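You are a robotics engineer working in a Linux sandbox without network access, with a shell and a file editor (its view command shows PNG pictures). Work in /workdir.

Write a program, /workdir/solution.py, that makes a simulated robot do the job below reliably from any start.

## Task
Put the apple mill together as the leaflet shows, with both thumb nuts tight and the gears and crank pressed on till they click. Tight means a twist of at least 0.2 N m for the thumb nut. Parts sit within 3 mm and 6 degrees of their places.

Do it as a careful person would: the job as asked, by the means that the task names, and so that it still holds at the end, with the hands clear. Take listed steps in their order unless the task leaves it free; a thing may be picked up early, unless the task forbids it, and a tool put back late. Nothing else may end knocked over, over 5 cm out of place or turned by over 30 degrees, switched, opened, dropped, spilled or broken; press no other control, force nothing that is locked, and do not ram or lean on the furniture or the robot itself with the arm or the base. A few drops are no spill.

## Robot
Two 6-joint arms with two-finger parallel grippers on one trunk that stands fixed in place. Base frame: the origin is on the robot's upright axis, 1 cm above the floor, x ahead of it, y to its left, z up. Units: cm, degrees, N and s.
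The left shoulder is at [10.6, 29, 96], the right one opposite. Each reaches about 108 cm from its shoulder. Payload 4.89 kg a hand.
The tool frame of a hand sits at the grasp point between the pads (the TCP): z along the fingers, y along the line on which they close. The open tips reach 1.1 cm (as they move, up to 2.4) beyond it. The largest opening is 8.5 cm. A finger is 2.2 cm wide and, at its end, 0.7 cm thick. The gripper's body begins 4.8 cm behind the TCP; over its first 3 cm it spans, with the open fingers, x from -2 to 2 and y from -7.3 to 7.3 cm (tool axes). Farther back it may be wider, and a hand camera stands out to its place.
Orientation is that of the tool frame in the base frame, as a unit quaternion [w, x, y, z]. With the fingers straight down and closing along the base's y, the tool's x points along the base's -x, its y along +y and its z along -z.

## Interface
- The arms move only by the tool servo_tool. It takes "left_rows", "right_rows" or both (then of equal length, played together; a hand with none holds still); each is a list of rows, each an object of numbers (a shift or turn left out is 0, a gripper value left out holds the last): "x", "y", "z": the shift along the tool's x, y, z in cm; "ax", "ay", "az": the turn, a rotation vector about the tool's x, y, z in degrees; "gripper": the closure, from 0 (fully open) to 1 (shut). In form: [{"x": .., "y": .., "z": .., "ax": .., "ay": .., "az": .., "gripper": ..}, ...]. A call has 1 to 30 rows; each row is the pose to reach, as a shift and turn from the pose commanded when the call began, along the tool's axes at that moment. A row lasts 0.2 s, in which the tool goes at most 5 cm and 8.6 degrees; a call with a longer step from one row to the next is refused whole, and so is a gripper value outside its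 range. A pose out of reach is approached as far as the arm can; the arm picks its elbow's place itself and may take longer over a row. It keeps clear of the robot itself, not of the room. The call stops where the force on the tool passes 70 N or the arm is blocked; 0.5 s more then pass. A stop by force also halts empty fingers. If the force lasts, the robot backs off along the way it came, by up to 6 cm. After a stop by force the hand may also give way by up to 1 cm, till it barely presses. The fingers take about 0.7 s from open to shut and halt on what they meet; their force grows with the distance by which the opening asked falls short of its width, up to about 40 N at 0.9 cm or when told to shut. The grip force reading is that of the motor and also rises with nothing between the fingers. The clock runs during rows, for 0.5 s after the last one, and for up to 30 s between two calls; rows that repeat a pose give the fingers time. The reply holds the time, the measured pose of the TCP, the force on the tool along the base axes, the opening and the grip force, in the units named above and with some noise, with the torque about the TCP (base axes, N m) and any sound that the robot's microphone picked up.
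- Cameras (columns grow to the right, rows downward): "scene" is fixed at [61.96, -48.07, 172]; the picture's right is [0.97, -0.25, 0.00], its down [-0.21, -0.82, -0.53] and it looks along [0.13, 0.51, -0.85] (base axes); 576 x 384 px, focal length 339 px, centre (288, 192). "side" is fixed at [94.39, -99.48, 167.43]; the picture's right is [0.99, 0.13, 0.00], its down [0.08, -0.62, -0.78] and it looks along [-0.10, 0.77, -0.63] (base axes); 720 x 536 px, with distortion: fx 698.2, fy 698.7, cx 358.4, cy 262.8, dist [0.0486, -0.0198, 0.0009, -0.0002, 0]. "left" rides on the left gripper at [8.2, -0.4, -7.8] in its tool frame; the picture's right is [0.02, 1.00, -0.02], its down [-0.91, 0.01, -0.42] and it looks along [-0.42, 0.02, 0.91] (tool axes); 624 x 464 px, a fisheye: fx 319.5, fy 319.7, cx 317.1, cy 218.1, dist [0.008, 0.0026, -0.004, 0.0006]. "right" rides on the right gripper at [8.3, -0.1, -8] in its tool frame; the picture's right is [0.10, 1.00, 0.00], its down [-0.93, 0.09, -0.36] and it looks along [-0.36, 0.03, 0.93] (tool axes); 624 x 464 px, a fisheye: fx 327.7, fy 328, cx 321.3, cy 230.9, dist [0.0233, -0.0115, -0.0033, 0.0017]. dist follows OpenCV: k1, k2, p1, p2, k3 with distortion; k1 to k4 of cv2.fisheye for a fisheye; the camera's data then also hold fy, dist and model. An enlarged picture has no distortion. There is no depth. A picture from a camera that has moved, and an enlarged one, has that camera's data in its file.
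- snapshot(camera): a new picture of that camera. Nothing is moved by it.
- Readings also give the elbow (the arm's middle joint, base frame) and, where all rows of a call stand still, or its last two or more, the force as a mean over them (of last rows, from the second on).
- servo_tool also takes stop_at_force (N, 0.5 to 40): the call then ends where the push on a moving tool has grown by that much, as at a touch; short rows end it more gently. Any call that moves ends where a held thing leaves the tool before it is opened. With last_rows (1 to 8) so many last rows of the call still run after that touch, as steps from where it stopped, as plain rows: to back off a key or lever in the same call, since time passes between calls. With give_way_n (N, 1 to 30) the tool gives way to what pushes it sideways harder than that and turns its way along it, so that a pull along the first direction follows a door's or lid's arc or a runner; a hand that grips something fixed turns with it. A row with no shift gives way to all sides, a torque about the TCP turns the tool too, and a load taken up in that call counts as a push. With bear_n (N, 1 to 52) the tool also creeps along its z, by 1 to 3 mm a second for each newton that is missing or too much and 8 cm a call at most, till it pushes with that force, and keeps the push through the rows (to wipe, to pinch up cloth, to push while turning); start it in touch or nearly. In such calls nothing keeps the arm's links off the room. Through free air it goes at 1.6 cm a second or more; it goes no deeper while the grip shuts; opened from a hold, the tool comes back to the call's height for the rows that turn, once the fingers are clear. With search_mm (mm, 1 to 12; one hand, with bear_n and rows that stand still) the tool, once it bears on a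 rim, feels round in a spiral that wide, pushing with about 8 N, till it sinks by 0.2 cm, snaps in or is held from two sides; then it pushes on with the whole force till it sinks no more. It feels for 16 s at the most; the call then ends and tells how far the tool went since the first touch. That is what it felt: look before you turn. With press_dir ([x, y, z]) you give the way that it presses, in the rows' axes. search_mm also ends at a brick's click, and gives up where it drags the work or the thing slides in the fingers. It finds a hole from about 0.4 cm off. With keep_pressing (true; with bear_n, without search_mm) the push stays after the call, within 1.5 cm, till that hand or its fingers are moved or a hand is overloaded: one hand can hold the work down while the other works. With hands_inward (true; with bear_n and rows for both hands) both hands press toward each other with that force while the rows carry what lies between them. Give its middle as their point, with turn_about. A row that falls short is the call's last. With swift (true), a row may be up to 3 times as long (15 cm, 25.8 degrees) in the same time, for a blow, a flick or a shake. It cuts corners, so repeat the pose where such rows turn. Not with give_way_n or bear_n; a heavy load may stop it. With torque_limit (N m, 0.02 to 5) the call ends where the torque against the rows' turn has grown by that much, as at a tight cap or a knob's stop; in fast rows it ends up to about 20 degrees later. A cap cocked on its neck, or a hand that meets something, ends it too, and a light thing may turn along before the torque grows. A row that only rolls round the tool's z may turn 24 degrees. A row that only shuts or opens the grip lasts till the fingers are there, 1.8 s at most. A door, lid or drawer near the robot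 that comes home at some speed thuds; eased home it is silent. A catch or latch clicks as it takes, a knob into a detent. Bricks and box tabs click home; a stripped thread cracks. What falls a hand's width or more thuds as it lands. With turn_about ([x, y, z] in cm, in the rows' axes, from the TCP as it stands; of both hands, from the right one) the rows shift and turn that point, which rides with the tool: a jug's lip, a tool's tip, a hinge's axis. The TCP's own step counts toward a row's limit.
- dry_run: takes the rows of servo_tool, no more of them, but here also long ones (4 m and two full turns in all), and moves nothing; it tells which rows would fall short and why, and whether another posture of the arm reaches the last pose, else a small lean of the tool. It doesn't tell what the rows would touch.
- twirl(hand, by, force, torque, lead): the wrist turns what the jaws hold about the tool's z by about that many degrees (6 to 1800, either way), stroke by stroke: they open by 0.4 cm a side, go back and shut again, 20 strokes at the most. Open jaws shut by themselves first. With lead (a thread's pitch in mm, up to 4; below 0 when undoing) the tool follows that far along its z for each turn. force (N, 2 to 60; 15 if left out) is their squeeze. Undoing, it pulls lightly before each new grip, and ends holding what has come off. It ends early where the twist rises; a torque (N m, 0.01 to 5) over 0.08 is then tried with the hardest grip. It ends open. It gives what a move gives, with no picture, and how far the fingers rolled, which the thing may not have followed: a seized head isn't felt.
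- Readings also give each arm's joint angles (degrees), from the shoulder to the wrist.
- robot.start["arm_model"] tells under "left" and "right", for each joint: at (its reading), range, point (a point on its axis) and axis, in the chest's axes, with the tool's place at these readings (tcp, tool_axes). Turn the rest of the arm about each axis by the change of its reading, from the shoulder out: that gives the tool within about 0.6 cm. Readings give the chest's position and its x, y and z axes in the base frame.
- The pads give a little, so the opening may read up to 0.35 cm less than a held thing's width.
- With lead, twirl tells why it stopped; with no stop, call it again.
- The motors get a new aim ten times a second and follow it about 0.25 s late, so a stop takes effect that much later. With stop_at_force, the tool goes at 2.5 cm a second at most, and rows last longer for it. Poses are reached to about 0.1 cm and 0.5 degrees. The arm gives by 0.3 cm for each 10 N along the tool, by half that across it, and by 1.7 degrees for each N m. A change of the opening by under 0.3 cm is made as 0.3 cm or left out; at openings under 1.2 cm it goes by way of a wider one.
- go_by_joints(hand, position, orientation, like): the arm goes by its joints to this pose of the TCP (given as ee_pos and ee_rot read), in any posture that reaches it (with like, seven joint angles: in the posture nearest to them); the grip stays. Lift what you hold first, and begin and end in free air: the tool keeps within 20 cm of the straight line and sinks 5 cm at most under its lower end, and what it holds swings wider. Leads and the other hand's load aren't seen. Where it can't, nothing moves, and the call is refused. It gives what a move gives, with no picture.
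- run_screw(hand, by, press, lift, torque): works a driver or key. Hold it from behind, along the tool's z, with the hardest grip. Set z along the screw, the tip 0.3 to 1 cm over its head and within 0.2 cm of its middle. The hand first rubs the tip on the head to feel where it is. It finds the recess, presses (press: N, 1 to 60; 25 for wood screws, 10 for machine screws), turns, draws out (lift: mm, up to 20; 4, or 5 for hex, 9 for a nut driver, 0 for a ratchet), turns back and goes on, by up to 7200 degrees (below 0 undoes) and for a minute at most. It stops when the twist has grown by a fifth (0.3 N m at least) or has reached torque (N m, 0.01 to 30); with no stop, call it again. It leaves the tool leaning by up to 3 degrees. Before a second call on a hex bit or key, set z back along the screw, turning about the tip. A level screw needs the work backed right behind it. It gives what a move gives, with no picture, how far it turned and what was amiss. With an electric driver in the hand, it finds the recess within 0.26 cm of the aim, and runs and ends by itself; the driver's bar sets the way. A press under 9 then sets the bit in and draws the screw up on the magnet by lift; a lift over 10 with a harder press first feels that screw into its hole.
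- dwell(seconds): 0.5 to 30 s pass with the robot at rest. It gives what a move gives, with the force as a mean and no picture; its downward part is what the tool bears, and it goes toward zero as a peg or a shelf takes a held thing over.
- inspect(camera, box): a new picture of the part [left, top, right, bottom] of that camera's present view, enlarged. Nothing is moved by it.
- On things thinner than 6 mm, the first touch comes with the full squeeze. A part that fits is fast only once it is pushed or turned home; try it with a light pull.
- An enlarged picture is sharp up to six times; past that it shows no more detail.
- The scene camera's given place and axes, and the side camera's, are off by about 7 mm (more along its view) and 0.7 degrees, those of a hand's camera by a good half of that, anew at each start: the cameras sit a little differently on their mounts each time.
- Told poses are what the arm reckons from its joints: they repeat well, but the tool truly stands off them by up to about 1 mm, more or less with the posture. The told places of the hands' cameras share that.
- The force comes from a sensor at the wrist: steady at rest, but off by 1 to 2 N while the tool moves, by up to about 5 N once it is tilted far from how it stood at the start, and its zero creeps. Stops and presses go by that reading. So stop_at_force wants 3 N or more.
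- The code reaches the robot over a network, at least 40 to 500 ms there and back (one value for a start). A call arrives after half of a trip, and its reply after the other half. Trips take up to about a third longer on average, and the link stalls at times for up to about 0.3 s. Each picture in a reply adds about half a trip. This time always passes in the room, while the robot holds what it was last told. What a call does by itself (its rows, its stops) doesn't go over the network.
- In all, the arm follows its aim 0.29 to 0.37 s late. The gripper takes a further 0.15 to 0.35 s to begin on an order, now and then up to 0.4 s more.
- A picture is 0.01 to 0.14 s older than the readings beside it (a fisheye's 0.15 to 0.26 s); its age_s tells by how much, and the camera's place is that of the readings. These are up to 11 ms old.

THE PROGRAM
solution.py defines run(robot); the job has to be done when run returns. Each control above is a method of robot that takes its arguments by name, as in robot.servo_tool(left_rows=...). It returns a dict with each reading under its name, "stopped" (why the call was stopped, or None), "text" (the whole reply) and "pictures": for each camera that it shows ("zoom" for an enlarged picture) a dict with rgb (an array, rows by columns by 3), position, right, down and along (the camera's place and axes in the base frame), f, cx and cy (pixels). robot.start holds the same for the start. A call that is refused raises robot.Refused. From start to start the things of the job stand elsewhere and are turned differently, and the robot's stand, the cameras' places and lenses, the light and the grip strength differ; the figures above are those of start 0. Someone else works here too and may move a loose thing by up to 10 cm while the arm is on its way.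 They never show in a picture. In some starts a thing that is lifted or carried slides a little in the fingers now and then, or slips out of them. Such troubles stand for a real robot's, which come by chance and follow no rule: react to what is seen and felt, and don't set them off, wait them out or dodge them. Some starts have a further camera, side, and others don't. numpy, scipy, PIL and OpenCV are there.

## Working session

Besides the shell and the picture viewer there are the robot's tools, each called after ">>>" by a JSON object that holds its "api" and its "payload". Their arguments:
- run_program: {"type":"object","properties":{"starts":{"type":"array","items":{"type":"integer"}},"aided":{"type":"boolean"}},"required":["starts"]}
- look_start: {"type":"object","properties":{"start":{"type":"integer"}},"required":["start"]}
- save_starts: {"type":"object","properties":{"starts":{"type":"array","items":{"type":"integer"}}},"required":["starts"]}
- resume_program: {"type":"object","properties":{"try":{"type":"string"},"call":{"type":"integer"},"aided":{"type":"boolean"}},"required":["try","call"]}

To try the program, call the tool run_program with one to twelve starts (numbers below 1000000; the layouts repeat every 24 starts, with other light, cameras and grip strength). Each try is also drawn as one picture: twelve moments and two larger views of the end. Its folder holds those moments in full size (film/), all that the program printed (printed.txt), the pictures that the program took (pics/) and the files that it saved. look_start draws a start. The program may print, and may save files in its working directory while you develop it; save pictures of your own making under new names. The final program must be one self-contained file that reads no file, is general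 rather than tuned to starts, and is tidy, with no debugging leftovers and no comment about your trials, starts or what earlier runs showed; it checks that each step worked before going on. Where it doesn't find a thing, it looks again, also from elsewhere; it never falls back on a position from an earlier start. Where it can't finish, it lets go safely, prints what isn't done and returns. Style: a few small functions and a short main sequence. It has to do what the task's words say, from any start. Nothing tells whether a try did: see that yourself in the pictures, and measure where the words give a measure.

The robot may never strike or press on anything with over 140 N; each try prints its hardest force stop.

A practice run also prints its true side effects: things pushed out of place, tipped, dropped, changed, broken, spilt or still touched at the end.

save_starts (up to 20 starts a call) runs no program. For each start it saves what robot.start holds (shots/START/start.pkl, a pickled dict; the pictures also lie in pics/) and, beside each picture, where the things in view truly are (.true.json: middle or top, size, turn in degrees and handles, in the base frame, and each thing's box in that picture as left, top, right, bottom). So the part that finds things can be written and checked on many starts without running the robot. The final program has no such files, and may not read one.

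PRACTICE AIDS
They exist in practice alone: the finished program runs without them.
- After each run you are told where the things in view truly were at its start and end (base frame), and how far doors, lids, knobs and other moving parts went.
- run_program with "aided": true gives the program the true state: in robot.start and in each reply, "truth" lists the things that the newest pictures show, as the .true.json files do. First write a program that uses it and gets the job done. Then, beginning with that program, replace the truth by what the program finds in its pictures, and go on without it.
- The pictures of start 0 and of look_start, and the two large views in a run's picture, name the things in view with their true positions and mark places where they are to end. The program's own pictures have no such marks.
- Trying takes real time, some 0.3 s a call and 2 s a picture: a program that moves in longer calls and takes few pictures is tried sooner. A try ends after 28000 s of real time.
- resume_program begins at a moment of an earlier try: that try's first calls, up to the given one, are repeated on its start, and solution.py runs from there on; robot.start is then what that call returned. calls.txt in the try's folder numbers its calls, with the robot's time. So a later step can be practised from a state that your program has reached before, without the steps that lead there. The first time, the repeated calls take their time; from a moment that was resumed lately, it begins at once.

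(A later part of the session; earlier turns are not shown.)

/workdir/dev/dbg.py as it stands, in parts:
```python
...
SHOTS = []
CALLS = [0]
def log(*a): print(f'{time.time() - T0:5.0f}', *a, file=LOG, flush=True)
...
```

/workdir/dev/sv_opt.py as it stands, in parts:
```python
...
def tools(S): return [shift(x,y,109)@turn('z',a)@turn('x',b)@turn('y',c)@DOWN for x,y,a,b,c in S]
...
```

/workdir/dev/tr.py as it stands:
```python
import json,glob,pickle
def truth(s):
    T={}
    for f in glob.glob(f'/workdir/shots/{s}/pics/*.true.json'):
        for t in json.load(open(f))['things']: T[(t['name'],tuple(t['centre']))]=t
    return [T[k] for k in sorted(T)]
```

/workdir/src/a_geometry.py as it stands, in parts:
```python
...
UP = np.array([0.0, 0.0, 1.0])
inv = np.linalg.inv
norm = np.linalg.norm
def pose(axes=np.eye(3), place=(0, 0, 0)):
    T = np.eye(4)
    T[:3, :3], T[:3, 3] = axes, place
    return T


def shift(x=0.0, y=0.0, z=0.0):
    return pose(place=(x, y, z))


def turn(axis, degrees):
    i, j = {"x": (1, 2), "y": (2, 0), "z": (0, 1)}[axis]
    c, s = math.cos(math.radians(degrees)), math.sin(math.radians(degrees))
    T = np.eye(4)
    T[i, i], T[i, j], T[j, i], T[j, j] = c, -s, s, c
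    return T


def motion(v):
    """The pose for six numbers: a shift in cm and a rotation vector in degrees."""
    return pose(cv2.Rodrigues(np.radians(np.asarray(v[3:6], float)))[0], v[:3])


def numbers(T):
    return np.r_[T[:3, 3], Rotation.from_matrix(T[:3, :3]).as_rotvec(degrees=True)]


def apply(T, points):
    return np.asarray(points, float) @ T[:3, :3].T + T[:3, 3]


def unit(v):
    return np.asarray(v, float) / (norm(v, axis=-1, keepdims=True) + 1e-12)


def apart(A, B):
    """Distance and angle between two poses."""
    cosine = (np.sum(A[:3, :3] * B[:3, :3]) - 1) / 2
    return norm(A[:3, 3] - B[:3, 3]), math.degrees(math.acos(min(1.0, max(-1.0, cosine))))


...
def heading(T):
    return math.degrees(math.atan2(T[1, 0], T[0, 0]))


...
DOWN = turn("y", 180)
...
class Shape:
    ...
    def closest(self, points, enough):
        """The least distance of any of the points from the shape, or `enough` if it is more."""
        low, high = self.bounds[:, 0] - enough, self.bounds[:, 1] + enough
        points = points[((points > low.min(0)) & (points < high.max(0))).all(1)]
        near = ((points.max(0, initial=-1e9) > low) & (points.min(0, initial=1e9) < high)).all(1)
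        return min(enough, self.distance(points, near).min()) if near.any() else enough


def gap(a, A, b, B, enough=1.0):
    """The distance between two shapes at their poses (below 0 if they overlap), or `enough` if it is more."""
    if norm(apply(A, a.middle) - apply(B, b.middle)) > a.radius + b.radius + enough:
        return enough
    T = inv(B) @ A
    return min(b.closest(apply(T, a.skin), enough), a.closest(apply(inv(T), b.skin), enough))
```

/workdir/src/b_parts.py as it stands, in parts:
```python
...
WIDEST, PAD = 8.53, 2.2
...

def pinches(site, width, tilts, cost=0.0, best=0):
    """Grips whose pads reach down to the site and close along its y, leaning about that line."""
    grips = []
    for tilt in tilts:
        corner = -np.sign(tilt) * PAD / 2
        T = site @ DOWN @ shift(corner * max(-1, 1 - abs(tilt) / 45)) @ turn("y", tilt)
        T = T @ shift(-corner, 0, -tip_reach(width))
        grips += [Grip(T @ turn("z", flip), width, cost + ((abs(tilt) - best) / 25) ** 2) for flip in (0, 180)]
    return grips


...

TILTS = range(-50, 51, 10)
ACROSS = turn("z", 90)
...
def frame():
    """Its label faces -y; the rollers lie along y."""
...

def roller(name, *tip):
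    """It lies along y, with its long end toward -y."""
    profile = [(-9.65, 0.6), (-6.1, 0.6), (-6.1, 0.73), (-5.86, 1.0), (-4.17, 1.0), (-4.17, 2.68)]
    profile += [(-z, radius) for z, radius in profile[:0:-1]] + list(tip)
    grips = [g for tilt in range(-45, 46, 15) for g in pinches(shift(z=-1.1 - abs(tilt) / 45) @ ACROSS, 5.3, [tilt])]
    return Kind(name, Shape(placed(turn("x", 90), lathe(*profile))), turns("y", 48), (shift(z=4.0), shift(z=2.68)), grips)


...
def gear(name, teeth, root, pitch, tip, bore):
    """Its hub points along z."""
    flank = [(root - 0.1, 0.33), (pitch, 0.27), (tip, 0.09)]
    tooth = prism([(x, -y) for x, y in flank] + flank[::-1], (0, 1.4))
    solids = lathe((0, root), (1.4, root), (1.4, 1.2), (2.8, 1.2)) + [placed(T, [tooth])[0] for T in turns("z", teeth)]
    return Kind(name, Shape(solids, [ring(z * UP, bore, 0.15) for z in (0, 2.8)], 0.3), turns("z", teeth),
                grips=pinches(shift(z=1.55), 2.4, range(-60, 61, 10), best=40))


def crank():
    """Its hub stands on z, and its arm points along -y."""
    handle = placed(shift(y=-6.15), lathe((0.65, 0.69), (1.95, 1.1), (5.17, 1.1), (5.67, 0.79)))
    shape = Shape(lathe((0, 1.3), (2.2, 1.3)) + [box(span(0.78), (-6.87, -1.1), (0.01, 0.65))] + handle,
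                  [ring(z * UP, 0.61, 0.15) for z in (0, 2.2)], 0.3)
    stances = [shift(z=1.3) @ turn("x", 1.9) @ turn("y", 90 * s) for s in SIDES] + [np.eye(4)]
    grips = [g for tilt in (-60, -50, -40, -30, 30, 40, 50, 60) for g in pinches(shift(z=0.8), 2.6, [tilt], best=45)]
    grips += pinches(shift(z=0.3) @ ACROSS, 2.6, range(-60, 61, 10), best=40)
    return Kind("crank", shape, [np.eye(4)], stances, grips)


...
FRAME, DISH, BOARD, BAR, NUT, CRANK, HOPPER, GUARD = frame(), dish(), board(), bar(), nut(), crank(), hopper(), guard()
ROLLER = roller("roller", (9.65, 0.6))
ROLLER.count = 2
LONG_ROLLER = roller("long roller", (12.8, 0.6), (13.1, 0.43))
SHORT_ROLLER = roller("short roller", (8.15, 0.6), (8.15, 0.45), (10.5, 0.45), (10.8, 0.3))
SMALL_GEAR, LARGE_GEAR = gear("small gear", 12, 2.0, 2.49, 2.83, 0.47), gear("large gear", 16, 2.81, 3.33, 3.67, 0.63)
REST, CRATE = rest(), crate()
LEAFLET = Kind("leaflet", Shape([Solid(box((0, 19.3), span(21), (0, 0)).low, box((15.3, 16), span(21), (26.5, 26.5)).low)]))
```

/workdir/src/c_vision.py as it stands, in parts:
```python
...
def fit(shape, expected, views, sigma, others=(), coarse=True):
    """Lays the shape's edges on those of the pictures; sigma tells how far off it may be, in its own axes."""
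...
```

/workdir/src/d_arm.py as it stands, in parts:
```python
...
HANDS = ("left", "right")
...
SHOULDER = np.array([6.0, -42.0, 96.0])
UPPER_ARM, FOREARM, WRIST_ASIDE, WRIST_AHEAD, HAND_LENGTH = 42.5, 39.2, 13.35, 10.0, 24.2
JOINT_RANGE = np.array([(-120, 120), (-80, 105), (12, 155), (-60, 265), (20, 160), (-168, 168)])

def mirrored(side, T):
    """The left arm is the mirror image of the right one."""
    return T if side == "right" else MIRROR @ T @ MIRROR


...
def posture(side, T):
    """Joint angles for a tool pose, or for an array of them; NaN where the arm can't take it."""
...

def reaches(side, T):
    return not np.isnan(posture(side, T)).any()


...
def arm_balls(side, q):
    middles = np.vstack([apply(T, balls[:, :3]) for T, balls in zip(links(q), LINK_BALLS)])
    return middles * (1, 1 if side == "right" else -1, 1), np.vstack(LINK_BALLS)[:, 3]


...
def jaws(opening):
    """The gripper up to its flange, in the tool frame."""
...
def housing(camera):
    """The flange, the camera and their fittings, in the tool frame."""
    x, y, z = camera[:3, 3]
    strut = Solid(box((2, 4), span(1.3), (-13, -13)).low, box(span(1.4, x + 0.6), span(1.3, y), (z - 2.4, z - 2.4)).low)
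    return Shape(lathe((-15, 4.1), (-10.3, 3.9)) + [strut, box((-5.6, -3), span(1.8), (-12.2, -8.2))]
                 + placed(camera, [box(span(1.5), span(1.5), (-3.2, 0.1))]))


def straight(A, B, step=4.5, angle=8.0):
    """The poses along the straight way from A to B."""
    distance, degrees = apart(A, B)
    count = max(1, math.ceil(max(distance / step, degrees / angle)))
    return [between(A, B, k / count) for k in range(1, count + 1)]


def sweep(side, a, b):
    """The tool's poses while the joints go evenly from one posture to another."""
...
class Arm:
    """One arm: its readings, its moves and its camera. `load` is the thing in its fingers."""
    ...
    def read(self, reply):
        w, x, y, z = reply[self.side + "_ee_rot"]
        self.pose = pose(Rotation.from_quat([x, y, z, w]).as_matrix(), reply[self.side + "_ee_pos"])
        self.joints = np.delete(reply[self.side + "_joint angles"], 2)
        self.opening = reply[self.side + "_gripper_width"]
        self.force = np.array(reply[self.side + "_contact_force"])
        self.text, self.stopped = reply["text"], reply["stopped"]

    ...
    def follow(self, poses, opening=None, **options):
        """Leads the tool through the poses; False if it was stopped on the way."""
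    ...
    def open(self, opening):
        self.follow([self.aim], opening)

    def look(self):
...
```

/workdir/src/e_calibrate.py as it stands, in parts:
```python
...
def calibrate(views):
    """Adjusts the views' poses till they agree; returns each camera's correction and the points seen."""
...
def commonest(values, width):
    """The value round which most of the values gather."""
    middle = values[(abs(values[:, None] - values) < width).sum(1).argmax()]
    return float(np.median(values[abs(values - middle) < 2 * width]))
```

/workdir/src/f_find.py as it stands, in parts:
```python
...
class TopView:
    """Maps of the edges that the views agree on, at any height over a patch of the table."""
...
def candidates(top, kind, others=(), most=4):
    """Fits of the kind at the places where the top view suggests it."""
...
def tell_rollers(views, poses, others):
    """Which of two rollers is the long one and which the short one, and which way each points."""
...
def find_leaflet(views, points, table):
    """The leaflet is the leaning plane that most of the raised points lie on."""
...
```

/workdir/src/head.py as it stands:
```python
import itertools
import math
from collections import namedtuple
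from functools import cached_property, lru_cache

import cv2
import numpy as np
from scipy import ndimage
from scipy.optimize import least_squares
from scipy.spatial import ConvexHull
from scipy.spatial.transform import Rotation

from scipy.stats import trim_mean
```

View /tmp/m.png

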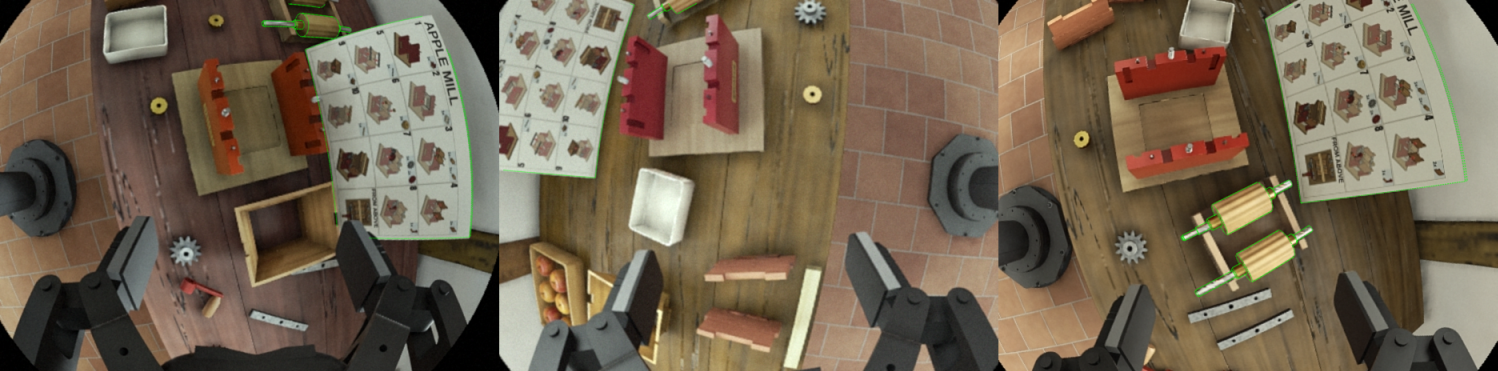

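```bash
cd /workdir; python3 - <<'E'
p='/workdir/src/b_parts.py';s=open(p).read()
s=s.replace("def pinches(site, width, tilts, cost=0.0, best=0):","def pinches(site, width, tilts, cost=0.0):")
s=s.replace("width, cost + ((abs(tilt) - best) / 25) ** 2)","width, cost)")
s=s.replace(", best=40)",")").replace(", best=45)",")")
s=s.replace('''    grips = [g for tilt in (-60, -50, -40, -30, 30, 40, 50, 60) for g in pinches(shift(z=0.8), 2.6, [tilt])]
    grips += pinches(shift(z=0.3) @ ACROSS, 2.6, range(-60, 61, 10))
''','''    grips = pinches(shift(z=0.8), 2.6, STEEP_TILTS) + pinches(shift(z=0.3) @ ACROSS, 2.6, STEEP_TILTS)
''').replace("range(-60, 61, 10)","STEEP_TILTS").replace("TILTS = range(-50, 51, 10)","TILTS, STEEP_TILTS = range(-50, 51, 10), range(-60, 61, 10)")
s=s.replace('''def roller(name, *tip):''','''def roller(name, *tip, count=1):''').replace("(shift(z=4.0), shift(z=2.68)), grips)","(shift(z=4.0), shift(z=2.68)), grips, count)")
s=s.replace('''ROLLER = roller("roller", (9.65, 0.6))
ROLLER.count = 2
''','''ROLLER = roller("roller", (9.65, 0.6), count=2)
''')
open(p,'w').write(s)
p='/workdir/src/d_arm.py';s=open(p).read()
s=s.replace("JOINT_RANGE = np.array([(-120, 120), (-80, 105), (12, 155), (-60, 265), (20, 160), (-168, 168)])","JOINT_RANGE = np.array([(-120, 120), (-90, 110), (3, 162), (-65, 270), (10, 170), (-175, 175)])")
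s=s.replace('''def reaches(side, T):
    return not np.isnan(posture(side, T)).any()
''','''def strain(side, T):
    """How awkward a tool pose is for the arm: 0 at ease, infinite near a limit."""
    _, _, elbow, _, bend, roll = np.moveaxis(posture(side, T), -1, 0)
    excess = np.maximum([(34 - elbow) / 19, (abs(bend - 90) - 40) / 27, (abs(roll) - 135) / 32], 0)
    return np.where((excess < 1).all(0), 3 * (excess ** 2).sum(0), np.inf)
''')
open(p,'w').write(s)
E
cat > src/g_bench.py <<'E'
# ---------------------------------------------------------------- the bench: what is where, and how to get there

class Trouble(Exception):
    """A step didn't go as planned."""


class Thing:
    """`seat` is its pose on the frame once it is fitted, `grip` its pose in the tool while it is held."""

    def __init__(self, kind, pose):
        self.kind, self.shape, self.pose, self.seat, self.grip = kind, kind.shape, pose, None, None


# Tool poses of the right arm, mirrored for the left: x, y, and turns about z, x and y.
SURVEY = [shift(x, y, 109) @ turn("z", a) @ turn("x", b) @ turn("y", c) @ DOWN for x, y, a, b, c in (
    (80, -30, -100, -15, 25), (78, -72, -90, 0, 15), (66, -60, 10, 25, -10), (70, -44, 130, 10, -10),
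    (80, -46, 90, 10, 30), (74, -6, 90, -15, 25), (68, -20, -10, -20, -10))]
PARKED = shift(45, -58, 112) @ DOWN
WORKSPACE = np.array([(42, -94), (132, 94)])
SEEN = 0.42


def raised(side, T, level):
    """The pose lifted to a level, and drawn toward the shoulder as far as that needs."""
    inward = unit((mirrored(side, shift(*SHOULDER))[:3, 3] - T[:3, 3]) * (1, 1, 0))
    poses = [shift(*(inward * pull + UP * max(0, level - T[2, 3]))) @ T for pull in range(0, 30, 2)]
    return next((U for U in poses if posture(side, U)[2] > 14), None)


class Bench:
    def __init__(self, robot):
        self.arms = [Arm(robot, side) for side in HANDS]
        self.things, self.table, self.frame, self.area = [], None, None, None

    def all(self, kind):
        return [thing for thing in self.things if thing.kind is kind]

    def besides(self, *things):
        return [(thing.shape, thing.pose) for thing in self.things if thing not in things]

    def other(self, arm):
        return self.arms[arm is self.arms[0]]

    def put(self, thing, T):
        """Notes a thing's new pose; the fitted parts go along with the frame."""
        thing.pose = T
        for part in self.things:
            if part.seat is not None:
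                part.pose = self.frame.pose @ part.seat

    def room(self, arm, T, opening, part=None, grip=None, enough=1.0, alone=False):
        """The least gap round the arm with its tool at T, about to take a part or holding it by the grip."""
        q, fingers = posture(arm.side, T), jaws(round(opening, 1))
        if np.isnan(q).any() or apply(T, fingers.corners)[:, 2].min() < self.table + 0.1:
            return -1.0
        balls, radii = arm_balls(arm.side, q)
        wrist = slice(-9, None)
        shapes = [(fingers, T), (arm.housing, T)] + ([] if grip is None else [(part.shape, T @ grip)])
        gaps = [enough, (balls[:, 2] - radii).min() - self.table - 1, (balls[wrist, 0] - radii[wrist]).min() - 16]
        gaps += [apply(P, shape.corners)[:, 2].min() - self.table for shape, P in shapes[1:]]
        for shape, P in self.besides(part, *(thing for thing in self.things if part is self.frame and thing.seat is not None)):
            gaps += [gap(*moving, shape, P, enough) for moving in shapes]
            gaps.append(shape.closest(apply(inv(P), balls[wrist]), enough + 5.5) - 5.5)
            if min(gaps) < 0:
                return -1.0
        if not alone:
            other = self.other(arm)
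            their, sizes = arm_balls(other.side, other.joints)
            gaps.append((norm(balls[:, None] - their, axis=2) - radii[:, None] - sizes).min() - 2)
            for shape, P in shapes:
                gaps.append(shape.closest(apply(inv(P), their), enough + 8) - 8)
                gaps += [gap(shape, P, b, other.pose, enough) for b in (jaws(round(other.opening, 1)), other.housing)]
        return min(gaps)

    def route(self, arm, goal, opening):
        """The lowest way to the goal that keeps well clear of everything."""
        load, start = arm.load, arm.aim
        for level in self.table + np.array([0, 10, 14, 18, 22, 26, 30, 35, 40, 46]):
            a, b = raised(arm.side, start, level), raised(arm.side, goal, level)
            if a is None or b is None:
                continue
            across = sweep(arm.side, posture(arm.side, a), posture(arm.side, b))
            checked = straight(start, a, 2) + across + straight(b, goal, 2)
            needs = [min(2.5, 0.35 * min(norm((T - end)[:3, 3]) for end in (start, goal))) for T in checked]
            if all(need < 0.2 or self.room(arm, T, opening, load, load and load.grip, 2.6) > need
                   for T, need in zip(checked, needs)):
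                return straight(start, a) + [a] * (a is not start) + across + straight(b, goal) + [goal] * 2
        raise Trouble(f"no free way for the {arm.side} arm")

    def travel(self, arm, goal, opening=None):
        if not arm.follow(self.route(arm, goal, max(arm.opening, opening or 0)), opening):
            raise Trouble(f"the {arm.side} arm was stopped: {arm.stopped}")
        if arm.load:
            self.put(arm.load, arm.pose @ arm.load.grip)

    def park(self, arm):
        goal = mirrored(arm.side, PARKED)
        if apart(arm.pose, goal)[0] > 2:
            self.travel(arm, goal)

    # ------------------------------------------------------------ looking

    def tour(self, poses):
        """Pictures of the whole table, from high above it."""
        views = []
        for arm in self.arms[::-1]:
            for T in poses:
                way = sweep(arm.side, arm.joints, posture(arm.side, mirrored(arm.side, T)))
                arm.follow(way + way[-1:] * 2, WIDEST)
                views.append(arm.look())
            arm.follow(sweep(arm.side, arm.joints, posture("right", PARKED)))
        return views

    def survey(self):
        left = self.arms[0]
        left.follow(sweep(left.side, left.joints, posture("right", PARKED)))
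        views = self.tour(SURVEY)
        corrections, points = calibrate(views)
        for arm in self.arms:
            arm.correction = corrections[arm.side]
        over = points[((points[:, :2] > WORKSPACE[0]) & (points[:, :2] < WORKSPACE[1])).all(1) & (points[:, 2] > 40)]
        self.table = commonest(over[:, 2], 0.12)
        self.take_stock(views, points)
        self.frame = self.all(FRAME)[0]
        self.area = ConvexHull(np.vstack([apply(thing.pose, thing.shape.corners)[:, :2] for thing in self.things])).equations

    def take_stock(self, views, points):
        top, leaflet = TopView(views, *WORKSPACE, self.table), find_leaflet(views, points, self.table)
        self.things = [] if leaflet is None else [Thing(LEAFLET, leaflet)]
        for kind in (FRAME, HOPPER, GUARD, DISH, ROLLER, REST, BOARD, CRANK, LARGE_GEAR, SMALL_GEAR, BAR, NUT, CRATE):
            for found in candidates(top, kind, self.besides(), 2 + 2 * kind.count):
                free = all(gap(kind.shape, found.pose, *other) > -0.45 for other in self.besides())
                if found.score > SEEN and free and len(self.all(kind)) < kind.count:
                    self.things.append(Thing(kind, found.pose))
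                    log('found', kind.name, round(found.score, 2), found.pose[:3, 3], round(heading(found.pose)))  #dbg
        rollers = self.all(ROLLER)
        poses = tell_rollers(views, [roller.pose for roller in rollers], self.besides(*rollers))
        self.things = [thing for thing in self.things if thing not in rollers]
        self.things += [Thing(LONG_ROLLER, poses[0]), Thing(SHORT_ROLLER, poses[1])]

    def measure(self, thing, views, sigma, expected=None, coarse=True):
        found = fit(thing.shape, thing.pose if expected is None else expected, views, sigma, self.besides(thing), coarse)
        log('    fit', thing.kind.name, round(found.score, 2), found.count, numbers(inv(thing.pose) @ found.pose))  #dbg
        drawn(views, thing, found, self.besides(thing))  #dbg
        return found
E
cat > src/h_plan.py <<'E'
# ---------------------------------------------------------------- choosing arms, grips and stopovers

BACK, PLAY, RELEASE = 9.0, 1.6, 0.8

# One arm takes a part at `start` and brings it to `end`; `direct` is False if that is only a stopover.
Plan = namedtuple("Plan", "cost arm grip start end direct")
NO_PLAN = Plan(np.inf, None, None, None, None, False)


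class Holds:
    """The ways for an arm to hold a part at any of some poses, which the part leaves along `way`."""

    def __init__(self, bench, arm, part, poses, way, play):
        self.bench, self.arm, self.part, self.way, self.play, self.judged = bench, arm, part, np.array(way), play, {}
        self.poses = (np.array(poses)[:, None] @ part.kind.alike).reshape(-1, 4, 4)
        self.tools = self.poses @ np.array([grip.pose for grip in part.kind.grips])[:, None]
        lean = np.degrees(np.arccos(np.clip(-self.tools[..., 2, 2], -1, 1)))
        ends = (self.tools, self.tools @ shift(z=-BACK), shift(*way) @ self.tools)
        self.bounds = np.where(lean < 72, (lean / 30) ** 2, np.inf) + np.max([strain(arm.side, T) for T in ends], 0)

    def crowding(self, T, grip, P):
        """How near the hand comes to other things there: 0 if far, infinite if it might touch."""
        wide, least = grip.width + self.play, 1.0
        if gap(self.arm.housing, T, self.part.shape, P) < 0.5:
            return np.inf
        stations = [(T, wide), (T, grip.width), (T @ shift(z=-2), wide), (T @ shift(z=-5), wide),
                    (shift(*self.way / 3) @ T, grip.width), (shift(*self.way) @ T, grip.width), (T @ shift(z=-BACK), wide)]
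        for U, opening in stations:
            least = min(least, self.bench.room(self.arm, U, opening, self.part, alone=True))
            if least < 0.15:
                return np.inf
        rolls = posture(self.arm.side, np.array([U for U, _ in stations]))[:, 5]
        return 4 * (1 - least) ** 2 if np.ptp(rolls) < 90 else np.inf

    def best(self, g):
        """The cost and the part's pose for the best use of one grip."""
        if g not in self.judged:
            best = np.inf, None
            for p in np.argsort(self.bounds[g]):
                if self.bounds[g, p] >= best[0] - 0.2:
                    break
                cost = self.bounds[g, p] + self.crowding(self.tools[g, p], self.part.kind.grips[g], self.poses[p])
                best = min(best, (cost, self.poses[p]), key=lambda option: option[0])
            self.judged[g] = best
        return self.judged[g]


def best_carry(takes, puts, usable=lambda grip: True):
    """The best grip with which one arm can both take a part and put it down."""
    grips, best = takes.part.kind.grips, NO_PLAN
    extra = np.array([grip.cost if usable(grip) else np.inf for grip in grips])
    bounds = takes.bounds.min(1) + puts.bounds.min(1) + extra
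    for g in np.argsort(bounds):
        if bounds[g] >= best.cost - 0.2:
            break
        cost, start = takes.best(g)
        if cost < best.cost:
            more, end = puts.best(g)
            if cost + more + extra[g] < best.cost:
                best = Plan(cost + more + extra[g], takes.arm, grips[g], start, end, True)
    return best


def cheapest(plans):
    return min(plans, key=lambda plan: plan.cost, default=NO_PLAN)


def free_spots(bench, part, middle, keep_out=()):
    """Poses on the table, nearest to `middle` first, where the part has room round it."""
    grid = np.mgrid[48:105:3, -75:76:3].reshape(2, -1).T
    stances = [T for T in part.kind.stances if apply(T, part.shape.corners)[:, 2].min() < 0.2]
    period = 360 / sum(part.kind.alike[:, 2, 2] > 0.999)
    random = np.random.default_rng(0)
    for x, y in grid[np.argsort(norm(grid - middle, axis=1))]:
        for stance, yaw in itertools.product(stances, np.arange(random.uniform(0, min(60, period)), period, 60)):
            T = shift(x, y, bench.table) @ turn("z", yaw) @ stance
            inside = apply(T, part.shape.corners)[:, :2] @ bench.area[:, :2].T + bench.area[:, 2]
            if inside.max() < 0 and all(gap(part.shape, T, *other, 2.5) > 2 for other in [*bench.besides(part), *keep_out]):
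                yield T


def plan_carry(bench, part, goals, way, usable=lambda grip: True):
    """Brings the part to one of the goals, or else to a stopover on the table from which it can be."""
    takes = [Holds(bench, arm, part, [part.pose], 3 * UP, PLAY) for arm in bench.arms]
    puts = [Holds(bench, arm, part, goals, way, RELEASE) for arm in bench.arms]
    best = cheapest(best_carry(take, put, usable) for take, put in zip(takes, puts))
    for count, spot in enumerate(free_spots(bench, part, (68, 0.3 * goals[0][1, 3]))):
        if best.cost < STOPOVER + 2 + count / 6 or count > 150:
            break
        there = [Holds(bench, arm, part, [spot], 3 * UP, PLAY) for arm in bench.arms]
        first = cheapest(map(best_carry, takes, there))
        if first.cost + STOPOVER < best.cost:
            onward = cheapest(best_carry(take, put, usable) for take, put in zip(there, puts))
            best = cheapest([best, first._replace(cost=first.cost + STOPOVER + onward.cost, direct=False)])
    if best.arm is None:
        raise Trouble(f"no way to move the {part.kind.name}")
    log('plan', part.kind.name, best.arm.side, round(best.cost, 1), 'direct' if best.direct else f'stopover {best.end[:3, 3]}', 'grip', numbers(best.grip.pose @ DOWN), 'tool z', (best.start @ best.grip.pose)[:3, 2], (best.end @ best.grip.pose)[:3, 2])  #dbg
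    return best


STOPOVER = 7.0
E
cat >> dev/dbg.py <<'E'
FITS = []
def drawn(views, thing, found, others): FITS.append(dict(shot=len(SHOTS) - 1, name=thing.kind.name, expected=thing.pose, pose=found.pose, score=found.score))
STATES = {}
def checkpoint(bench, tag):
    STATES[CALLS[0]] = dict(tag=tag, things=[(t.kind.name, t.pose, t.seat, t.grip) for t in bench.things], table=bench.table, area=bench.area,
        arms=[dict(mounts=a.mounts[:], correction=a.correction, aim=a.aim, load=a.load and bench.things.index(a.load)) for a in bench.arms])
    log('checkpoint', CALLS[0], tag)
def dump(): pickle.dump(SHOTS, open('shots.pkl', 'wb')); pickle.dump(dict(states=STATES, fits=FITS), open('states.pkl', 'wb'))
def kinds(): return {k.name: k for k in globals().values() if isinstance(k, Kind)}
def restore(bench, state):
    K = kinds(); bench.things = []
    for name, T, seat, grip in state['things']:
        t = Thing(K[name], T); t.seat, t.grip = seat, grip; bench.things.append(t)
    bench.table, bench.area, bench.frame = state['table'], state['area'], bench.all(FRAME)[0]
    for a, s in zip(bench.arms, state['arms']):
        a.mounts, a.correction, a.load = s['mounts'][:], s['correction'], None if s['load'] is None else bench.things[s['load']]
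        a.mount = motion(trim_mean(a.mounts, 0.25))
E
cat >> dev/lib.py <<'E'
class FakeArm:
    def __init__(s,side):
        s.side=side;s.pose=s.aim=mirrored(side,PARKED);s.joints=posture(side,s.pose);s.opening=8.5;s.load=None
        s.mount=pose(Rotation.from_matrix(np.array([[.0,1,0],[-.91,.0,-.42],[-.42,.0,.91]]).T).as_matrix(),(8.3,-.1,-8));s.housing=housing(s.mount)
def fake_bench(start):
    b=Bench.__new__(Bench);b.arms=[FakeArm(s) for s in HANDS];K=kinds();TR=truth(start);b.things=[]
    b.table=[t['foot_top_z'][0] for t in TR if t['name']=='mill frame'][0]
    for t in TR:
        k=K[t['name']];st=k.stances[0]
        if k is CRANK: st=k.stances[2] if t['foot_top_z'][1]-t['foot_top_z'][0]>4 else k.stances[0]
        T=turn('z',t['yaw'])@st;m=apply(T,k.shape.middle);b.things.append(Thing(k,shift(t['centre'][0]-m[0],t['centre'][1]-m[1],b.table)@T))
    b.frame=b.all(FRAME)[0]
    if not b.all(REST):
        A,B=b.all(LONG_ROLLER)[0].pose,b.all(SHORT_ROLLER)[0].pose;b.things.append(Thing(REST,shift(*(B-A)[:2,3]/2,-4)@A))
    b.area=ConvexHull(np.vstack([apply(t.pose,t.shape.corners)[:,:2] for t in b.things])).equations
    return b
E
cat > /tmp/t7.py <<'E'
exec(open('/workdir/dev/lib.py').read())
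for k in kinds().values():
    if not k.grips: continue
    o=[gap(jaws(round(g.width+PLAY,1)),g.pose,k.shape,np.eye(4)) for g in k.grips];c=[gap(jaws(round(g.width,1)),g.pose,k.shape,np.eye(4)) for g in k.grips]
    print(k.name,len(k.shape.skin),'open',np.array(o[::2]),'shut',np.array(c[::2]).min().round(2))
print(len(jaws(3.0).skin),len(FakeArm('left').housing.skin))
E
python3 /tmp/t7.py
```

```text
frame 2680 open [0.4  0.68 0.74 0.62 0.74 0.68 0.4  0.4  0.68 0.74 0.62 0.74 0.68 0.4 ] shut -0.09
pulp dish 728 open [0.19 0.57 0.66 0.81 0.81 0.81 0.81 0.81 0.81 0.74 0.36 0.18 0.71 0.81 0.81 0.81 0.81 0.81 0.81 0.81 0.71 0.18 0.36 0.74 0.81 0.81 0.81 0.81 0.81 0.81 0.66 0.57 0.19 0.41 0.66 0.81 0.81 0.81 0.81
 0.81 0.81 0.81 0.66 0.41] shut 0.01
scraper board 544 open [0.14 0.3  0.53 0.79 0.8  0.8  0.8  0.79 0.53 0.3  0.14] shut -0.41
bearing bar 132 open [0.8 0.8 0.8 0.8 0.8 0.8 0.8 0.8 0.8 0.8 0.8] shut 0.0
thumb nut 64 open [0.75 0.76 0.78 0.78 0.77 0.75 0.77 0.78 0.78 0.76 0.75] shut -0.02
crank 189 open [ 0.23  0.26  0.28  0.3   0.25  0.32  0.32  0.32  0.25  0.3   0.28  0.26  0.23 -1.09 -0.93 -0.13  0.75  0.8   0.79  0.77  0.79  0.8   0.8   0.79  0.77  0.8 ] shut -1.09
hopper 1700 open [0.27 0.38 0.53 0.69 0.8  0.8  0.8  0.69 0.53 0.38 0.27 0.13 0.23 0.33 0.43 0.54 0.56 0.54 0.43 0.33 0.23 0.13] shut -0.38
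finger guard 346 open [0.55 0.8  0.8  0.8  0.8  0.8  0.8  0.8  0.8  0.8  0.55] shut 0.0
roller 440 open [0.47 0.76 0.75 0.76 0.75 0.76 0.47] shut -0.32
long roller 477 open [0.47 0.76 0.75 0.76 0.75 0.76 0.47] shut -0.32
short roller 449 open [0.47 0.76 0.75 0.76 0.75 0.76 0.47] shut -0.32
small gear 179 open [0.17 0.19 0.21 0.22 0.3  0.28 0.3  0.28 0.3  0.22 0.21 0.19 0.17] shut 0.0
large gear 263 open [0.22 0.19 0.27 0.28 0.25 0.3  0.3  0.3  0.25 0.28 0.27 0.19 0.22] shut 0.0
813 501
```

```bash
cd /workdir && ls && wc -l src/* dev/* && cat build.py && cat src/head.py src/a_geometry.py
```

```text
build.py
dev
mont.py
pics
runs
shots
show.py
solution.py
src
start0
  205 src/a_geometry.py
  167 src/b_parts.py
  162 src/c_vision.py
  156 src/d_arm.py
   57 src/e_calibrate.py
  133 src/f_find.py
  145 src/g_bench.py
  101 src/h_plan.py
   13 src/head.py
   51 dev/ba.py
   37 dev/dbg.py
   17 dev/exp_small.py
   40 dev/lib.py
    9 dev/m1.py
   21 dev/m2.py
   18 dev/m3.py
  109 dev/pm.py
   95 dev/poses.pkl
   12 dev/run_survey.py
   29 dev/sv_opt.py
    6 dev/tr.py
  119 dev/x_lib.py
 1702 total
import sys,glob,re
# build.py [extra files...]: debug build; build.py final: the tidy one
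final=sys.argv[1:]==['final']
files=['src/head.py']+([] if final else ['dev/dbg.py'])+sorted(glob.glob('src/?_*.py'))+([] if final else sys.argv[1:])
parts=[open(f).read().strip('\n') for f in files]
text='\n\n\n'.join(parts)+'\n'
if final: text=''.join(l for l in text.splitlines(True) if not l.rstrip().endswith('#dbg'))
compile(text,'solution.py','exec');open('solution.py','w').write(text);print(len(text.splitlines()),'lines')
import itertools
import math
from collections import namedtuple
from functools import cached_property, lru_cache

import cv2
import numpy as np
from scipy import ndimage
from scipy.optimize import least_squares
from scipy.spatial import ConvexHull
from scipy.spatial.transform import Rotation

from scipy.stats import trim_mean
# ---------------------------------------------------------------- poses and solids

UP = np.array([0.0, 0.0, 1.0])
inv = np.linalg.inv
norm = np.linalg.norm


def pose(axes=np.eye(3), place=(0, 0, 0)):
    T = np.eye(4)
    T[:3, :3], T[:3, 3] = axes, place
    return T


def shift(x=0.0, y=0.0, z=0.0):
    return pose(place=(x, y, z))


def turn(axis, degrees):
    i, j = {"x": (1, 2), "y": (2, 0), "z": (0, 1)}[axis]
    c, s = math.cos(math.radians(degrees)), math.sin(math.radians(degrees))
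    T = np.eye(4)
    T[i, i], T[i, j], T[j, i], T[j, j] = c, -s, s, c
    return T


def motion(v):
    """The pose for six numbers: a shift in cm and a rotation vector in degrees."""
    return pose(cv2.Rodrigues(np.radians(np.asarray(v[3:6], float)))[0], v[:3])


def numbers(T):
    return np.r_[T[:3, 3], Rotation.from_matrix(T[:3, :3]).as_rotvec(degrees=True)]


def apply(T, points):
    return np.asarray(points, float) @ T[:3, :3].T + T[:3, 3]


def unit(v):
    return np.asarray(v, float) / (norm(v, axis=-1, keepdims=True) + 1e-12)


def apart(A, B):
    """Distance and angle between two poses."""
    cosine = (np.sum(A[:3, :3] * B[:3, :3]) - 1) / 2
    return norm(A[:3, 3] - B[:3, 3]), math.degrees(math.acos(min(1.0, max(-1.0, cosine))))


def between(A, B, share):
    return A @ motion(numbers(inv(A) @ B) * share)


def heading(T):
    return math.degrees(math.atan2(T[1, 0], T[0, 0]))


def wrap(angle, period=360.0):
    return (angle + period / 2) % period - period / 2


DOWN = turn("y", 180)
SIDES = (-1, 1)

# A convex solid between two outlines; `cone` is (foot, head, foot radius, head radius) if it is round.
Solid = namedtuple("Solid", "low high cone", defaults=[None])


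def box(x, y, z):
    outline = [(x[0], y[0]), (x[1], y[0]), (x[1], y[1]), (x[0], y[1])]
    return prism(outline, z)


def prism(outline, z):
    return Solid(*(np.array([(x, y, level) for x, y in outline], float) for level in z))


def span(half, middle=0.0):
    return middle - half, middle + half


def circle(radius, count):
    angles = np.arange(count) * 2 * np.pi / count
    return radius * np.c_[np.cos(angles), np.sin(angles), np.zeros(count)]


def lathe(*profile):
    """Round solids about z; the profile lists (z, radius) from foot to head."""
    return [Solid(circle(r0, 12) + z0 * UP, circle(r1, 12) + z1 * UP, (z0 * UP, z1 * UP, r0, r1))
            for (z0, r0), (z1, r1) in zip(profile, profile[1:]) if z1 > z0]


def placed(T, solids):
    return [Solid(apply(T, s.low), apply(T, s.high), s.cone and (*apply(T, s.cone[:2]), *s.cone[2:]))
            for s in solids]


def twice(solids):
    return solids + placed(turn("z", 180), solids)


def line(a, b, step):
    """Edge samples (place and direction) along a straight line."""
    count = max(1, round(norm(np.subtract(b, a)) / step + 0.013))
    shares = (np.arange(count)[:, None] + 0.5) / count
    return np.c_[a + shares * np.subtract(b, a), np.tile(unit(np.subtract(b, a)), (count, 1))]


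def ring(middle, radius, step, axis=UP):
    """Edge samples round a circle."""
    u = unit(np.cross(axis, (0.3, 0.5, 0.8)))
    rays = circle(1, max(10, round(2 * np.pi * radius / step)))[:, :2] @ [u, np.cross(axis, u)]
    return np.c_[middle + radius * rays, np.cross(axis, rays)]


class Shape:
    """A union of convex solids, with the edges that a camera can see on it."""

    def __init__(self, solids, marks=(), step=0.4):
        self.solids, self.marks, self.step = solids, marks, step
        corners = [np.vstack(s[:2]) for s in solids]
        faces = [np.unique(ConvexHull(c).equations.round(5), axis=0) for c in corners]
        most = max(map(len, faces))
        self.planes = np.array([f[np.arange(most) % len(f)] for f in faces], np.float32)
        self.bounds = np.array([(c.min(0), c.max(0)) for c in corners])
        self.corners = np.vstack(corners)
        self.middle = (self.corners.min(0) + self.corners.max(0)) / 2
        self.radius = norm(self.corners - self.middle, axis=1).max()

    def distance(self, points, near=slice(None)):
        """Signed distance of the points from the shape (a lower bound outside it)."""
        planes = self.planes[near]
        heights = np.float32(points) @ planes[..., :3].reshape(-1, 3).T + planes[..., 3].ravel()
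        return heights.reshape(len(points), len(planes), -1).max(2).min(1)

    def hides(self, points, eye):
        """Which of the points the shape hides from the eye."""
        rays = eye - points
        lengths = norm(rays, axis=1, keepdims=True)
        normals = self.planes[..., :3].reshape(-1, 3).T
        heights = np.float32(points) @ normals + self.planes[..., 3].ravel() + np.float32(0.015)
        slopes = np.float32(rays / lengths) @ normals + np.float32(1e-9)
        cuts, slopes = (a.reshape(len(points), *self.planes.shape[:2]) for a in (-heights / slopes, slopes))
        enter = np.maximum(np.where(slopes < 0, cuts, -1e9).max(2), 0.02)
        leave = np.minimum(np.where(slopes >= 0, cuts, 1e9).min(2), lengths)
        return (enter < leave).any(1)

    @cached_property
    def creases(self):
        straight, curved = [np.zeros((0, 6))], list(self.marks)
        for s in self.solids:
            if s.cone:
                axis = unit(s.cone[1] - s.cone[0])
                curved += [ring(s.cone[k], s.cone[2 + k], self.step, axis) for k in (0, 1)]
            else:
                for starts, ends in ((s.low, np.roll(s.low, 1, 0)), (s.high, np.roll(s.high, 1, 0)), s[:2]):
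                    straight += [line(a, b, self.step) for a, b in zip(starts, ends) if norm(a - b) > 0.15]
        edges = np.vstack(straight)
        if len(edges):
            u = unit(np.cross(edges[:, 3:], (0.31, 0.52, 0.79)))
            v = np.cross(edges[:, 3:], u)
            filled = sum(self.distance(edges[:, :3] + c * u + s * v) < 0 for c, s, _ in circle(0.04, 24))
            edges = edges[(abs(filled - 12) > 1) & (filled < 23)]
        edges = np.vstack([edges, *curved])
        return edges[np.sort(np.unique(edges[:, :3].round(2), axis=0, return_index=True)[1])]

    def edges(self, eye):
        """Creases, and the outlines of round solids as seen from the eye."""
        found = [self.creases]
        for a, b, ra, rb in (s.cone for s in self.solids if s.cone):
            axis, ray = unit(b - a), eye - a
            across = ray - axis * (ray @ axis)
            cosine = (ra + (rb - ra) * (ray @ axis) / norm(b - a)) / (norm(across) + 1e-9)
            if abs(cosine) < 0.9:
                for side in SIDES:
                    out = unit(across) * cosine + side * np.cross(axis, unit(across)) * math.sqrt(1 - cosine ** 2)
                    found.append(line(a + ra * out, b + rb * out, self.step / 1.5))
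        return np.vstack(found)

    @cached_property
    def skin(self):
        """Points all over the surface, for collision checks."""
        points = []
        for s in self.solids:
            count = math.ceil(norm(s.high - s.low, axis=1).max() / 0.8)
            for share in np.linspace(0, 1, count + 1):
                outline = s.low + share * (s.high - s.low)
                points += [outline] + [line(a, b, 0.8)[:, :3] for a, b in zip(outline, np.roll(outline, 1, 0))]
        points = np.vstack(points)
        points = points[self.distance(points) > -0.05]
        return points[np.unique((points / 0.6).round(), axis=0, return_index=True)[1]]

    def closest(self, points, enough):
        """The least distance of any of the points from the shape, or `enough` if it is more."""
        low, high = self.bounds[:, 0] - enough, self.bounds[:, 1] + enough
        points = points[((points > low.min(0)) & (points < high.max(0))).all(1)]
        near = ((points.max(0, initial=-1e9) > low) & (points.min(0, initial=1e9) < high)).all(1)
        return min(enough, self.distance(points, near).min()) if near.any() else enough


def gap(a, A, b, B, enough=1.0):
    """The distance between two shapes at their poses (below 0 if they overlap), or `enough` if it is more."""
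    if norm(apply(A, a.middle) - apply(B, b.middle)) > a.radius + b.radius + enough:
        return enough
    T = inv(B) @ A
    return min(b.closest(apply(T, a.skin), enough), a.closest(apply(inv(T), b.skin), enough))
```

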